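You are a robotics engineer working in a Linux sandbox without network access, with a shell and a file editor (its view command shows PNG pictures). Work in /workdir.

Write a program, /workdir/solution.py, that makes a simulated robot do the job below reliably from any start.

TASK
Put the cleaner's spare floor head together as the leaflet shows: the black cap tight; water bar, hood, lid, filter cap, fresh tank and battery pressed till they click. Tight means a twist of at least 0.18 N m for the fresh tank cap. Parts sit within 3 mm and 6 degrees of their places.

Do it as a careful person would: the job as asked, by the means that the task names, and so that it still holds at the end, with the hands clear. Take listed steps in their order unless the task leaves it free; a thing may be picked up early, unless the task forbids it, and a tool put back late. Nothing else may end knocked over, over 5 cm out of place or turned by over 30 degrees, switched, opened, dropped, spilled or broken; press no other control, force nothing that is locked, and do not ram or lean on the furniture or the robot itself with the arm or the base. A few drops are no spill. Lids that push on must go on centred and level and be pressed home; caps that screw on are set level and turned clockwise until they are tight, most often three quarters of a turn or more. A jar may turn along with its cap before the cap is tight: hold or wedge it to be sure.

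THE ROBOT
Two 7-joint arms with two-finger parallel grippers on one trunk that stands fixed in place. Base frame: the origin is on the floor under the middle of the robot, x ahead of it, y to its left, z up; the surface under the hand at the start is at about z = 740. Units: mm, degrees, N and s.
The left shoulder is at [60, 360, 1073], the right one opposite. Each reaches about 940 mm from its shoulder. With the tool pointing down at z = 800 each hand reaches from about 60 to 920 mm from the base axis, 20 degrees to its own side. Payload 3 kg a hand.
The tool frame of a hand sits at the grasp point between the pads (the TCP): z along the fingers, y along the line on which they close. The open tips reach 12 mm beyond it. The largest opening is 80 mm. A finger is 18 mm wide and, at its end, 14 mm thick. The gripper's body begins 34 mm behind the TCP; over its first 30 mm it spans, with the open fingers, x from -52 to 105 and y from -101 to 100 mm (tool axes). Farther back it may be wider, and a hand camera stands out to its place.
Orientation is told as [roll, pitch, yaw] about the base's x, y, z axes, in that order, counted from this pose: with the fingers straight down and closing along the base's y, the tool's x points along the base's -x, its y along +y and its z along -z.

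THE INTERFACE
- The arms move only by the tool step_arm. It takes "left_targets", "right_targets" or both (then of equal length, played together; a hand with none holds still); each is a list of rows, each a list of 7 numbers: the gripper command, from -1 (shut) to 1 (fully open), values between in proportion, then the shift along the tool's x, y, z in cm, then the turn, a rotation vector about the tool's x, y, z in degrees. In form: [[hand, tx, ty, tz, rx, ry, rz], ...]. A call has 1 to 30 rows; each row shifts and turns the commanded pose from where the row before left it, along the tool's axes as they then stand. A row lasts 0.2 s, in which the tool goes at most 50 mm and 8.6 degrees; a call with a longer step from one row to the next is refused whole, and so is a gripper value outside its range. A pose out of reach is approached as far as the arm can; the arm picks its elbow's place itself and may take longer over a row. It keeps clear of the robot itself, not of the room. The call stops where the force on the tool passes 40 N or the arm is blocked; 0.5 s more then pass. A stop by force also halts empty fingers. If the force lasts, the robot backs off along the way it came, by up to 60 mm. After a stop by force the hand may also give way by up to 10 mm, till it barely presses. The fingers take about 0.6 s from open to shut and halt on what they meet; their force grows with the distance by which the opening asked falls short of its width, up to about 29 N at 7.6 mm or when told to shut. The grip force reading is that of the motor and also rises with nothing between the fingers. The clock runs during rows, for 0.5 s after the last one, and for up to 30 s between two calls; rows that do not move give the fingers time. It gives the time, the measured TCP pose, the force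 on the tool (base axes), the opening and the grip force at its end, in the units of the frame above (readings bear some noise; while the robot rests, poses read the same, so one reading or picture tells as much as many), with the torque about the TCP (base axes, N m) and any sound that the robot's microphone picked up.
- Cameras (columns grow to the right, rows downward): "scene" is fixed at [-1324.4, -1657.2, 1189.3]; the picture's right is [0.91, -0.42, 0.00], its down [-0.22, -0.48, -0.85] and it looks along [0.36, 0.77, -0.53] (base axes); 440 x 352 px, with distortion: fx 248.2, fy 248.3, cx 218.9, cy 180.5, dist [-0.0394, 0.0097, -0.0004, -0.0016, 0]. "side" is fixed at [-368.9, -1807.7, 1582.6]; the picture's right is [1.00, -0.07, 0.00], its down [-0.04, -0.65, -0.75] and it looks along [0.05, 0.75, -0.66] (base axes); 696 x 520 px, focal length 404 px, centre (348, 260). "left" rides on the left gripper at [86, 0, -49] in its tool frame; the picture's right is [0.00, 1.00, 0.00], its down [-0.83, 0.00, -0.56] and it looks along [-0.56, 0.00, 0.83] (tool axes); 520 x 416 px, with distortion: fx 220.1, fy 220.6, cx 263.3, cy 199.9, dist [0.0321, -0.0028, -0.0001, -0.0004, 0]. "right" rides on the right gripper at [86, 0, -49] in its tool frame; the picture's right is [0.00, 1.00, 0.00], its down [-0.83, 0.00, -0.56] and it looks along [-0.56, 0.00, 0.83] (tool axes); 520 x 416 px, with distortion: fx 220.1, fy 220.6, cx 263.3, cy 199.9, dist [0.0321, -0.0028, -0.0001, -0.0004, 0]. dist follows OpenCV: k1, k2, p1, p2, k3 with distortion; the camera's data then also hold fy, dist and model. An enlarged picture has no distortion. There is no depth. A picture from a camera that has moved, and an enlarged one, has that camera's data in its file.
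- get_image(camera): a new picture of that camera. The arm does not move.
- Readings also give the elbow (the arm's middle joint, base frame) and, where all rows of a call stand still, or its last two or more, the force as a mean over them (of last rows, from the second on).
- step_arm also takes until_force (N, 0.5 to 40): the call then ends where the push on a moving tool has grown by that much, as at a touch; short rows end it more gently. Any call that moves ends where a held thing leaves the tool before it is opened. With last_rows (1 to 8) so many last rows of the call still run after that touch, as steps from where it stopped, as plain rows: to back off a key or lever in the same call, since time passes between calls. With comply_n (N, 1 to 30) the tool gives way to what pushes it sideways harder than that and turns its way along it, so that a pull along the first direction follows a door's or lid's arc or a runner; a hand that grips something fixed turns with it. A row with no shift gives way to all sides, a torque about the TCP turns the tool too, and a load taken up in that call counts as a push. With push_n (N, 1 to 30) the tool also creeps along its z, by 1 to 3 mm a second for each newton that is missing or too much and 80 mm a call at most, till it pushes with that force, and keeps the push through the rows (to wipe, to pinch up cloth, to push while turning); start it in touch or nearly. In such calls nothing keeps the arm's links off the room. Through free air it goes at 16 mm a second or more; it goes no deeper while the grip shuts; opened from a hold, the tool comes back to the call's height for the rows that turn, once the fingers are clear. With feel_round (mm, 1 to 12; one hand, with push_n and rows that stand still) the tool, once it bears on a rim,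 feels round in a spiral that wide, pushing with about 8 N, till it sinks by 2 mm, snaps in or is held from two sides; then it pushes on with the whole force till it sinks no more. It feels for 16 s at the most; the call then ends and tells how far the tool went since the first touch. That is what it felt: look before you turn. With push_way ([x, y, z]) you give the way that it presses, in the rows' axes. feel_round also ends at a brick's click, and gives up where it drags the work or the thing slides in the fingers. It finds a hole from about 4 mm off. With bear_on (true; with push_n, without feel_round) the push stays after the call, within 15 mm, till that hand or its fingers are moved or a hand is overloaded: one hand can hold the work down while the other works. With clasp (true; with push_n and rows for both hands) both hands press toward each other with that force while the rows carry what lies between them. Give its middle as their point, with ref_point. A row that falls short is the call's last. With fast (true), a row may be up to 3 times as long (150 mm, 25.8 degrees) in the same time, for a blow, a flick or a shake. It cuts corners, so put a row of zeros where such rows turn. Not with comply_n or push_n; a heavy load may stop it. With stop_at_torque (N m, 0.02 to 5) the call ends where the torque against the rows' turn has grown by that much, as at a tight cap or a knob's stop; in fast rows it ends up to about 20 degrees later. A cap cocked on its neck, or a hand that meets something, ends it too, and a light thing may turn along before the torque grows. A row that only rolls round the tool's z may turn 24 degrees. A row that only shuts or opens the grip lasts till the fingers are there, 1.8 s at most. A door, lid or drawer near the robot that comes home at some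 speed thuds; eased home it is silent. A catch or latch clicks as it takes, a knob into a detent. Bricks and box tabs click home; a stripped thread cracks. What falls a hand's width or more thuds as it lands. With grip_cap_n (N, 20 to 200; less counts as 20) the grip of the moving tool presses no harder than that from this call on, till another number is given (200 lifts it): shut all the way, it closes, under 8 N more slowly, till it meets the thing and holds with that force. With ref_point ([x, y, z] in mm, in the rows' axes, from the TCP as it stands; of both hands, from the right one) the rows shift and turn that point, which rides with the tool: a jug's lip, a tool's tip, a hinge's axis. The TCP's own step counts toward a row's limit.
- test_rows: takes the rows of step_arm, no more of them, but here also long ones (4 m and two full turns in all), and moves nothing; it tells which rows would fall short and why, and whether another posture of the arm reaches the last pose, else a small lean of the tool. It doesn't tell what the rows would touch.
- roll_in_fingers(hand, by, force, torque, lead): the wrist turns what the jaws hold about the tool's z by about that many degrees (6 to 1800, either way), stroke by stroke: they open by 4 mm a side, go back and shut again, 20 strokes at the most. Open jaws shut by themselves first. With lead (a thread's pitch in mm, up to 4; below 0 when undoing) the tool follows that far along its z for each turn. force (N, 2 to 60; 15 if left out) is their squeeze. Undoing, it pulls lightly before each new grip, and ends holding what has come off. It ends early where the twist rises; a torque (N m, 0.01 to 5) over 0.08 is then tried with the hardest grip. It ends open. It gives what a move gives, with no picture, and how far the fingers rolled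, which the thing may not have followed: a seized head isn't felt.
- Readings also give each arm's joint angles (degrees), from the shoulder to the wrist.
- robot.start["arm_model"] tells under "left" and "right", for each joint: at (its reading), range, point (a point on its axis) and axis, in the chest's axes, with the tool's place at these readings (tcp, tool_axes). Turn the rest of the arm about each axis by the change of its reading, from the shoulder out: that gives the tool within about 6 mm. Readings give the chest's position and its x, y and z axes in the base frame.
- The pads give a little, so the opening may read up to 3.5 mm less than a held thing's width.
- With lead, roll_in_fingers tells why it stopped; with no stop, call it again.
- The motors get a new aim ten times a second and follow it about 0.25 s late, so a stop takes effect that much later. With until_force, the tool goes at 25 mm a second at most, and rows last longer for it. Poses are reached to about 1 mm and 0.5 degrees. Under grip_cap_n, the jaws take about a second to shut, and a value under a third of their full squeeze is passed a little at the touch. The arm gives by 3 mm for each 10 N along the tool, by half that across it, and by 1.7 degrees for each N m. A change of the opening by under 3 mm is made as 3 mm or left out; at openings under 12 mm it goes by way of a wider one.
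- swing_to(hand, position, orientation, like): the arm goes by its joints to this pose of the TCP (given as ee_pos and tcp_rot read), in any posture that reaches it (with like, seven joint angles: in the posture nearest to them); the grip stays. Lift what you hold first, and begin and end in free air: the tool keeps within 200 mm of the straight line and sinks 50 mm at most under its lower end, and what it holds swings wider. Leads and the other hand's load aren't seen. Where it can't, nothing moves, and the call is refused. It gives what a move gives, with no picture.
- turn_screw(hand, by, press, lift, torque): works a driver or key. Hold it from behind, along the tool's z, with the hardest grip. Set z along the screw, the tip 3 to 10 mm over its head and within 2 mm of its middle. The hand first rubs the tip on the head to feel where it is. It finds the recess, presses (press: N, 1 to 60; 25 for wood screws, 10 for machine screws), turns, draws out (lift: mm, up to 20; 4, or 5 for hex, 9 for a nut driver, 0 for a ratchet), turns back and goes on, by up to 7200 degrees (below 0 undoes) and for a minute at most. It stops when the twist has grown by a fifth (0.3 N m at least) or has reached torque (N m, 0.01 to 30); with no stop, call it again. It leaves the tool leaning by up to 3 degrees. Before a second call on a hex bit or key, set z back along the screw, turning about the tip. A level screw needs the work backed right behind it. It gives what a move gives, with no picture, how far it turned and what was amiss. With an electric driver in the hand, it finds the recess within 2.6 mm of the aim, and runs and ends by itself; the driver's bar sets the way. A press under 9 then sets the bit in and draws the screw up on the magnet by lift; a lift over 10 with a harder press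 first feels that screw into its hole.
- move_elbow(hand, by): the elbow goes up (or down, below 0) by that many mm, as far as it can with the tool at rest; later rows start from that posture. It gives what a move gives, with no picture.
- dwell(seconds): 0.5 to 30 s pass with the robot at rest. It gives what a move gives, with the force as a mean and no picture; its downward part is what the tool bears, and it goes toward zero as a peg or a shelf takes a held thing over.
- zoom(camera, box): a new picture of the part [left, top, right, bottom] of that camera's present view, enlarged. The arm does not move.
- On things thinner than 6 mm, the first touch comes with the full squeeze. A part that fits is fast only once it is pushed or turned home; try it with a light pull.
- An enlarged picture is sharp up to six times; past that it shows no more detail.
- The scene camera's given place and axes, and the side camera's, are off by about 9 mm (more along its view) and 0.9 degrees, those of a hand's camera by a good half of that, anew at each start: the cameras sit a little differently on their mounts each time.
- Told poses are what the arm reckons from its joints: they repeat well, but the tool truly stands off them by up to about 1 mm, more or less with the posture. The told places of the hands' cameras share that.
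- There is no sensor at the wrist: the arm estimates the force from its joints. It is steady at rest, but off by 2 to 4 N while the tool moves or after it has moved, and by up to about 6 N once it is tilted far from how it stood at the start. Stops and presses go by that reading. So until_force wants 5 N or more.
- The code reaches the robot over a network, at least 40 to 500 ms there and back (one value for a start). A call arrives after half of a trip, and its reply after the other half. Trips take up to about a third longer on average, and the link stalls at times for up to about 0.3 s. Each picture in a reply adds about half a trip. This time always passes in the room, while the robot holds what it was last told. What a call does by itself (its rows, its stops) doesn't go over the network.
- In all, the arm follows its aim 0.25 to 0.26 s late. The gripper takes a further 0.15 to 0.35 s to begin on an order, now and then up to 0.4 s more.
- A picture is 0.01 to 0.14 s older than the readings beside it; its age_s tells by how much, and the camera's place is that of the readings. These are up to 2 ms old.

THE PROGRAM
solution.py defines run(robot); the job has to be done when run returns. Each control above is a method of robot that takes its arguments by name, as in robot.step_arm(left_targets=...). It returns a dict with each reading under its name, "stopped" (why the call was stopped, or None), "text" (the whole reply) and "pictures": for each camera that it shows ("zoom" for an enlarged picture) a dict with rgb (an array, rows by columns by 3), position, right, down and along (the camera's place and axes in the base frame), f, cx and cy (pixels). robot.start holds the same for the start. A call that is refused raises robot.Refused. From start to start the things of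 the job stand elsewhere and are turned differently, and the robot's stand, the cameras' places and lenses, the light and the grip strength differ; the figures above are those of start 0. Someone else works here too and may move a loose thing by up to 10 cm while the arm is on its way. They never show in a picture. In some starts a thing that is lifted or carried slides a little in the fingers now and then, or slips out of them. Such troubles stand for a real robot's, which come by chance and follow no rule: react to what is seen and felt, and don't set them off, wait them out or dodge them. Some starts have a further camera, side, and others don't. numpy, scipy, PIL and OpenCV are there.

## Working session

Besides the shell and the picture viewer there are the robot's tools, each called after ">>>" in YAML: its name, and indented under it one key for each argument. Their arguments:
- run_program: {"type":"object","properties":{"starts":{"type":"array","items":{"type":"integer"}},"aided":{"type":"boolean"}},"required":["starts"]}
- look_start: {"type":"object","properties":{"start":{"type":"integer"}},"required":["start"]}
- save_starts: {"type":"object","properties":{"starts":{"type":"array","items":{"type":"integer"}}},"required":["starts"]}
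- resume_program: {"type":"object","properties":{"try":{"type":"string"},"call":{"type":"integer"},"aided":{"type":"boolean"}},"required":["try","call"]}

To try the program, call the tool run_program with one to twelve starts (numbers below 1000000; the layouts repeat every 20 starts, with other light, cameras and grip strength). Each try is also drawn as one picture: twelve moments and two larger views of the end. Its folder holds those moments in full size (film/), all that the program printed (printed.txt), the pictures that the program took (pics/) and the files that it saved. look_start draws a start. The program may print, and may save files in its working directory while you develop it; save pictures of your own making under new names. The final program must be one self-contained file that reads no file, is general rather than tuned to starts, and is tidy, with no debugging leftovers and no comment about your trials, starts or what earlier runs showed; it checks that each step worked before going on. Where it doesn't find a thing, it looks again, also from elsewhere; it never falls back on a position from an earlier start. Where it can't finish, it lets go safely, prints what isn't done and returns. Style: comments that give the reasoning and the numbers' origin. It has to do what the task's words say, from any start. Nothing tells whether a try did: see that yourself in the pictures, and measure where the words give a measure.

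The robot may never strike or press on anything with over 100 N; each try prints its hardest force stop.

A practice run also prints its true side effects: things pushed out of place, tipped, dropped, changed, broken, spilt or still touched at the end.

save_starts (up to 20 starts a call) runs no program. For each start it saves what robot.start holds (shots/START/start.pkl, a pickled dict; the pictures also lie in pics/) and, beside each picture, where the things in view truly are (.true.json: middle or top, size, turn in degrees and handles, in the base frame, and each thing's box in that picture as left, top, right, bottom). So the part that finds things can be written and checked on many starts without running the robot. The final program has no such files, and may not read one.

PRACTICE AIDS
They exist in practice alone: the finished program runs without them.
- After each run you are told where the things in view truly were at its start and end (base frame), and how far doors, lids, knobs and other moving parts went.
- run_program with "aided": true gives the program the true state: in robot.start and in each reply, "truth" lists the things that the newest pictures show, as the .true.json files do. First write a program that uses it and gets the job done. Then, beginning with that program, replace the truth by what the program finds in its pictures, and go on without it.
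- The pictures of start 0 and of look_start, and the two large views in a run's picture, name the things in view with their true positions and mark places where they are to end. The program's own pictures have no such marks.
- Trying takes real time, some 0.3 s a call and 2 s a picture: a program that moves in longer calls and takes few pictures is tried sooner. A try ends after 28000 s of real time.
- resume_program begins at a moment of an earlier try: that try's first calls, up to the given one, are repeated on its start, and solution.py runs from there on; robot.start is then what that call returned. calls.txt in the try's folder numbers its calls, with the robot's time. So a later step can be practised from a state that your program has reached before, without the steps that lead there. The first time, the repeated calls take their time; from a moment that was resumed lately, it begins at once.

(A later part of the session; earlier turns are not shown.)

View /workdir/dev/t.png

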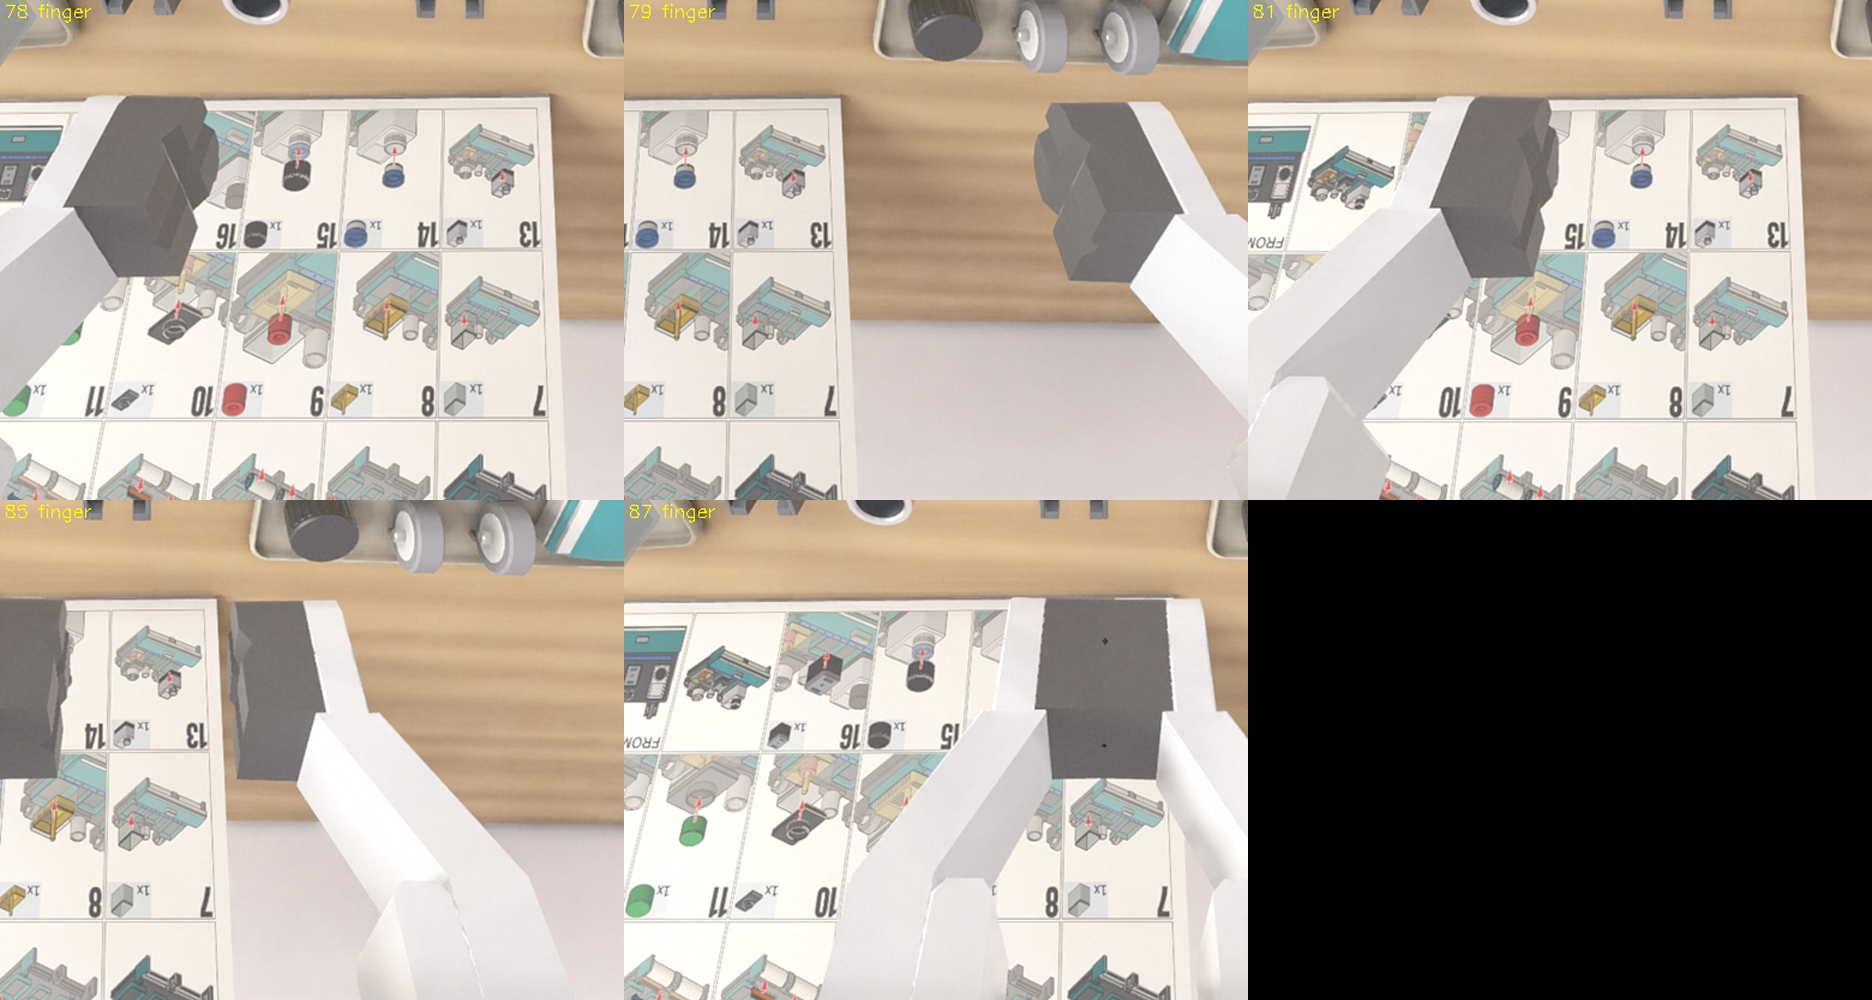

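```bash
cd /workdir && ls -la . dev runs && cat dev/core.py
```

```text
.:
total 32
drwxr-xr-x  7 agent agent 4096 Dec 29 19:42 .
drwxr-xr-x 22 root  root  4096 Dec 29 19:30 ..
drwxr-xr-x  3 agent agent 4096 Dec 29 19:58 dev
drwxr-xr-x  2 agent agent 4096 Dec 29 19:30 pics
drwxr-xr-x  7 agent agent 4096 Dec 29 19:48 runs
drwxr-xr-x 22 agent agent 4096 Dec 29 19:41 shots
-rw-r--r--  1 agent agent 1885 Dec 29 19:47 solution.py
drwxr-xr-x  3 agent agent 4096 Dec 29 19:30 start0

dev:
total 17852
drwxr-xr-x 3 agent agent    4096 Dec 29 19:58 .
drwxr-xr-x 7 agent agent    4096 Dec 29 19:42 ..
-rw-r--r-- 1 agent agent  531518 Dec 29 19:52 Mleft.pkl
-rw-r--r-- 1 agent agent  225404 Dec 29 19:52 Mright.pkl
drwxr-xr-x 2 agent agent    4096 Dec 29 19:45 __pycache__
-rw-r--r-- 1 agent agent    2162 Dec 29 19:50 ba.py
-rw-r--r-- 1 agent agent    1293 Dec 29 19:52 ba2.py
-rw-r--r-- 1 agent agent    8501 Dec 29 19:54 core.py
-rw-r--r-- 1 agent agent     483 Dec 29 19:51 delta18.pkl
-rw-r--r-- 1 agent agent    2813 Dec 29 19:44 ex.py
-rw-r--r-- 1 agent agent    1238 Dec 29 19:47 geo.py
-rw-r--r-- 1 agent agent    2979 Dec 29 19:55 m_chassis.py
-rw-r--r-- 1 agent agent    6002 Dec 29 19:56 m_parts.py
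-rw-r--r-- 1 agent agent     662 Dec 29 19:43 mont.py
-rw-r--r-- 1 agent agent    2453 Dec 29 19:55 p_chassis.pkl
-rw-r--r-- 1 agent agent    5074 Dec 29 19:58 p_left2.pkl
-rw-r--r-- 1 agent agent    2833 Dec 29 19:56 p_right.pkl
-rw-r--r-- 1 agent agent    4099 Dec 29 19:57 p_right2.pkl
-rw-r--r-- 1 agent agent    2938 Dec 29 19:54 pfit.py
-rw-r--r-- 1 agent agent     590 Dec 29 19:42 sheet.py
-rw-r--r-- 1 agent agent 2653287 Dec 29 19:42 sheet0.png
-rw-r--r-- 1 agent agent 2604353 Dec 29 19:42 sheet1.png
-rw-r--r-- 1 agent agent 2666300 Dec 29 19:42 sheet2.png
-rw-r--r-- 1 agent agent 2709947 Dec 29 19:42 sheet3.png
-rw-r--r-- 1 agent agent 2512740 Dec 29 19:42 sheet4.png
-rw-r--r-- 1 agent agent 2040317 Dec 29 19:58 t.png
-rw-r--r-- 1 agent agent    2000 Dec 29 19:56 t.py
-rw-r--r-- 1 agent agent 2207852 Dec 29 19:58 t2.png
-rw-r--r-- 1 agent agent     555 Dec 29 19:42 tab.py
-rw-r--r-- 1 agent agent    1584 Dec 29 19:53 tri.py
-rw-r--r-- 1 agent agent     886 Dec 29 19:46 vw.py

runs:
total 28
drwxr-xr-x 7 agent agent 4096 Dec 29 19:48 .
drwxr-xr-x 7 agent agent 4096 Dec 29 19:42 ..
drwxr-xr-x 3 agent agent 4096 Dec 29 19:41 002_start1
drwxr-xr-x 4 agent agent 4096 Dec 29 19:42 003_start0
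drwxr-xr-x 4 agent agent 4096 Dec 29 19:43 004_start0
drwxr-xr-x 4 agent agent 4096 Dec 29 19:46 005_start18
drwxr-xr-x 4 agent agent 4096 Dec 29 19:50 006_start18
import numpy as np, cv2
from scipy.spatial.transform import Rotation as Rot

def turn(axis, deg):
    return Rot.from_euler(axis, deg, degrees=True).as_matrix()
def pose(p=(0,0,0), R=np.eye(3)):
    T=np.eye(4); T[:3,:3]=R; T[:3,3]=p; return T
def apply(T,P): return np.asarray(P,float)@T[:3,:3].T+T[:3,3]
inv=np.linalg.inv
def nudge(d): return pose(d[:3],Rot.from_rotvec(d[3:],degrees=True).as_matrix())
def unit(v): return v/np.maximum(np.linalg.norm(v,axis=-1,keepdims=True),1e-9)

def outline(hx,hy,r):
    if hx==hy and r>=hx:
        a=np.arange(32)*np.pi/16; return hx*np.c_[np.cos(a),np.sin(a)]
    r=max(r,.2); a=np.linspace(0,np.pi/2,6); q=np.c_[hx-r+r*np.cos(a),hy-r+r*np.sin(a)]
    return np.vstack([q,q[::-1]*[-1,1],-q,q[::-1]*[1,-1]])
class Solid:
    def __init__(s,rings,colour,caps=(1,1)):
        s.rings=np.array(rings,float); s.caps=caps
        s.colours=colour if isinstance(colour,list) else [colour]*(len(rings)+1)
    def at(s,p=(0,0,0),R=np.eye(3)):
        r=s.rings@np.asarray(R,float).T+p
        return Solid(r if np.linalg.det(R)>0 else r[:,::-1],s.colours,s.caps)
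def loft(hx,hy,r,profile,colour,caps=(1,1)):
    return Solid([np.c_[o,np.full(len(o),z)] for d,z in profile for o in [outline(hx-d,hy-d,r-d)]],colour,caps)
def lathe(profile,colour,caps=(1,1)):
    return Solid([np.c_[outline(r,r,r),np.full(32,z)] for r,z in profile],colour,caps)
ALONG_X=np.array([[0,0,1.],[1,0,0],[0,1,0]])
def prism(section,x0,x1,colour):
    "section: (y,z) counter-clockwise"
    return Solid([[(x,y,z) for y,z in section] for x in (x0,x1)],colour)
def box(x0,x1,y0,y1,z0,z1,colour): return prism([(y0,z0),(y1,z0),(y1,z1),(y0,z1)],x0,x1,colour)
MIRROR=np.diag([-1.,1,1])
def both(*solids): return [*solids,*[s.at(R=MIRROR) for s in solids]]

def mesh_edges(solids):
    A,B,N1,N2,C=[],[],[],[],[]
    for s in solids:
        r=s.rings; nx=np.roll(r,-1,1)
        n=unit(np.cross(nx[:-1]-r[1:],nx[1:]-r[:-1]))
        ends=[unit(np.cross(r[k],nx[k]).sum(0))*sg for k,sg in((0,-1),(-1,1))]
        ext=np.concatenate([np.broadcast_to(ends[0],n[:1].shape),n,np.broadcast_to(ends[1],n[:1].shape)])
        if not s.caps[0]: ext[0]=[0,0,1]
        if not s.caps[1]: ext[-1]=[0,0,1]
        A+=[r,r[:-1]];B+=[nx,r[1:]];N1+=[ext[:-1],np.roll(n,1,1)];N2+=[ext[1:],n]
    return [np.concatenate([x.reshape(-1,3) for x in X]) for X in (A,B,N1,N2)]
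def surface(solids,step):
    P,N,C=[],[],[]
    for s in solids:
        r=s.rings; nx=np.roll(r,-1,1)
        for k in range(len(r)-1):
            m=int(np.linalg.norm(r[k+1]-r[k],axis=1).max()/step)+1
            cnt=(np.maximum(np.linalg.norm(nx[k]-r[k],axis=1),np.linalg.norm(nx[k+1]-r[k+1],axis=1))/step).astype(int)+1
            j=np.repeat(np.arange(len(cnt)),cnt); t=((np.arange(len(j))-np.repeat(np.cumsum(cnt)-cnt,cnt)+.5)/cnt[j])[:,None]
            a=r[k,j]*(1-t)+nx[k,j]*t;b=r[k+1,j]*(1-t)+nx[k+1,j]*t;u=((np.arange(m)+.5)/m)[:,None,None]
            P.append((a*(1-u)+b*u).reshape(-1,3)); N.append(np.tile(unit(np.cross(nx[k]-r[k+1],nx[k+1]-r[k]))[j],(m,1))); C+=[s.colours[k+1]]*len(P[-1])
        for k,sg in((0,-1),(-1,1)):
            if not s.caps[k]: continue
            n=unit(np.cross(r[k],nx[k]).sum(0)); e=nx[k]-r[k]; u=unit(e[np.argmax((e*e).sum(1))]); B=np.array([u,np.cross(n,u)]); q=(r[k]-r[k,0])@B.T
            lo,hi=q.min(0),q.max(0); cnt=((hi-lo)/step).astype(int)+1; cell=(hi-lo)/cnt
            m=np.zeros(cnt[::-1],np.uint8); cv2.fillPoly(m,[np.round(((q-lo)/cell-.5)*16).astype(np.int32)],1,shift=4)
            P.append(r[k,0]+(lo+(np.argwhere(m)[:,::-1]+.5)*cell)@B); N.append(np.tile(n*sg,(len(P[-1]),1))); C+=[s.colours[k]]*len(P[-1])
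    return np.concatenate(P),np.concatenate(N),np.array(C)
class Model:
    def __init__(s,solids,step=1.2):
        s.solids=solids
        A,B,N1,N2=mesh_edges(solids); L=np.linalg.norm(B-A,axis=1); end=np.cumsum(L)
        d=np.arange(.5,end[-1],1.0); s.ei=i=np.searchsorted(end,d); s.et=t=(1-(end[i]-d)/L[i])[:,None]
        s.P=A[i]*(1-t)+B[i]*t; s.T=unit(B-A)[i]; s.N1=N1[i]; s.N2=N2[i]; s.sharp=(s.N1*s.N2).sum(1)<.9
        s.skin,s.normal,s.colour=surface(solids,step)
        s.lo,s.hi=s.skin.min(0),s.skin.max(0); s.mid=(s.lo+s.hi)/2

class View:
    def __init__(s,p,delta=np.eye(4)):
        s.rgb=p['rgb']; u,_,vt=np.linalg.svd(np.c_[p['right'],p['down'],p['along']]); s.told=pose(p['position'],u@vt)
        s.f=np.array([p['f'],p.get('fy',p['f'])]); s.pp=np.array([p['cx'],p['cy']])-PIX; s.dist=np.array(p.get('dist',[0]*5),float)
        s.T=s.told@delta; s._feat=None; s.size=np.array(s.rgb.shape[1::-1])
    @property
    def c(s): return s.T[:3,3]
    def local(s,P): return (np.asarray(P,float)-s.T[:3,3])@s.T[:3,:3]
    def project(s,P):
        q=s.local(P); z=np.maximum(q[...,2],1e-3); x=q[...,0]/z; y=q[...,1]/z
        k1,k2,p1,p2,k3=s.dist
        if k1:
            r=np.minimum(x*x+y*y,4); g=1+r*(k1+r*(k2+r*k3)); x,y=x*g+2*p1*x*y+p2*(r+2*x*x),y*g+p1*(r+2*y*y)+2*p2*x*y
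        return np.stack([x,y],-1)*s.f+s.pp
    def ray(s,uv):
        K=np.array([[s.f[0],0,s.pp[0]],[0,s.f[1],s.pp[1]],[0,0,1]])
        n=cv2.undistortPoints(np.asarray(uv,float).reshape(-1,1,2),K,s.dist).reshape(-1,2)
        return unit(np.c_[n,np.ones(len(n))]@s.T[:3,:3].T)
    def inside(s,uv,m=0): return ((uv>=m)&(uv<=s.size-1-m)).all(-1)
    @property
    def feat(s):
        if s._feat is None:
            l=np.log(cv2.GaussianBlur(s.rgb.astype(np.float32),(0,0),.7)+20)
            s._feat=l@np.array([[.33,1.2,0],[.34,-1.2,-1.2],[.33,0,1.2]],np.float32)
        return s._feat
PIX=0.
def depth_map(v,P,cell):
    uv=v.project(P); ok=v.inside(uv); ij=(uv[ok]/cell).astype(int); shape=(v.size/cell).astype(int)+1
    z=np.full(shape[0]*shape[1],1e4,np.float32); np.minimum.at(z,ij[:,1]*shape[0]+ij[:,0],np.linalg.norm(P[ok]-v.c,axis=1).astype(np.float32))
    return z.reshape(shape[::-1])
def visible_edges(v,m,T,others=(),gap=4,margin=3):
    P=apply(T,m.P); e=apply(inv(T),v.c)-m.P; D=np.linalg.norm(e,axis=1); e/=D[:,None]
    a,b=(m.N1*e).sum(1),(m.N2*e).sum(1)
    uv=v.project(P)
    ok=np.where(m.sharp,np.maximum(a,b)>.03,a*b<0)&v.inside(uv,margin)&(abs((m.T*e).sum(1))<.95)
    i=np.flatnonzero(ok)
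    if not len(i): return i
    scale=v.f[0]/np.percentile(v.local(P[i])[:,2],10); i=i[::max(1,int(gap/scale))]
    cell=1.5*scale; ij=(uv[i]/cell).astype(int)
    z=depth_map(v,apply(T,m.skin-.4*m.normal),cell); z=cv2.dilate(z,np.array([[0,1,0],[1,1,1],[0,1,0]],np.uint8))
    ok=D[i]<z[ij[:,1],ij[:,0]]+1.
    for Q in others:
        cell=2.5*v.f[0]/max(30,np.percentile(v.local(Q)[:,2],20)); ij=(uv[i]/cell).astype(int)
        ok&=D[i]<cv2.erode(depth_map(v,Q,cell),np.ones((2,2),np.uint8))[ij[:,1],ij[:,0]]+5
    return i[ok]
def measure(v,P,Tn,reach,K=4):
    """returns J (N,3: mm of residual per mm of point move), candidates offsets (N,K) in mm, strengths, mm per px"""
    uv=v.project(P); G=np.stack([v.project(P+d)-uv for d in np.eye(3)*.1],-1)*10
    t=unit(np.einsum('nij,nj->ni',G,Tn)); n=t[:,::-1]*[1,-1]
    J=np.einsum('ni,nij->nj',n,G); px=1/np.linalg.norm(J,axis=1); J*=px[:,None]
    L=int(np.ceil(reach/np.median(px)))+2; s=np.arange(-L,L+1)
    prof=0
    for k in(-1.5,0,1.5):
        q=(uv[:,None]+n[:,None]*s[:,None]+t[:,None]*k).astype(np.float32)
        prof=prof+cv2.remap(v.feat,q,None,cv2.INTER_LINEAR,borderMode=cv2.BORDER_REPLICATE)
    g=np.linalg.norm(prof[:,2:]-prof[:,:-2],axis=2)/3
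    a,b,c=g[:,:-2],g[:,1:-1],g[:,2:]
    w=np.where((b>a)&(b>=c),b*b/(b*b+.06**2),0); off=(s[2:-2]+.5*(a-c)/np.minimum(a-2*b+c,-1e-6))*px[:,None]
    o=np.argsort(-w,1)[:,:K]
    w=np.take_along_axis(w,o,1)
    return J,np.where(w>0,np.take_along_axis(off,o,1),0),w,px
def em(J,off,w,px,prior,d0,sigmas):
    """J (N,M). prior: information matrix; d0: prior mean"""
    d=np.zeros(J.shape[1])
    for sg in sigmas:
        s2=(sg*sg+(.5*px)**2)[:,None]
        e=off-(J@d)[:,None]; p=w*np.exp(-e*e/(2*s2)); tot=p.sum(1); W=tot/(tot+.15)/s2[:,0]; y=(p*off).sum(1)/np.maximum(tot,1e-12)
        H=(J*W[:,None]).T@J*.1
        d=np.linalg.solve(H+prior,J.T@(W*y)*.1+prior@d0)
    return d,p.max(1),H
def draw(v,m,T,im=None,sc=1,col=(0,0,255),others=(),g=.6):
    if im is None: im=cv2.resize((255*(v.rgb[:,:,::-1]/255.)**g).astype(np.uint8),None,fx=sc,fy=sc,interpolation=cv2.INTER_CUBIC)
    i=visible_edges(v,m,T,others,gap=4/sc)
    for u in np.round((v.project(apply(T,m.P[i]))+.5)*sc-.5).astype(int):
        if 0<=u[0]<im.shape[1] and 0<=u[1]<im.shape[0]: im[u[1],u[0]]=col; im[u[1],max(u[0]-1,0)]=col
    return im
```

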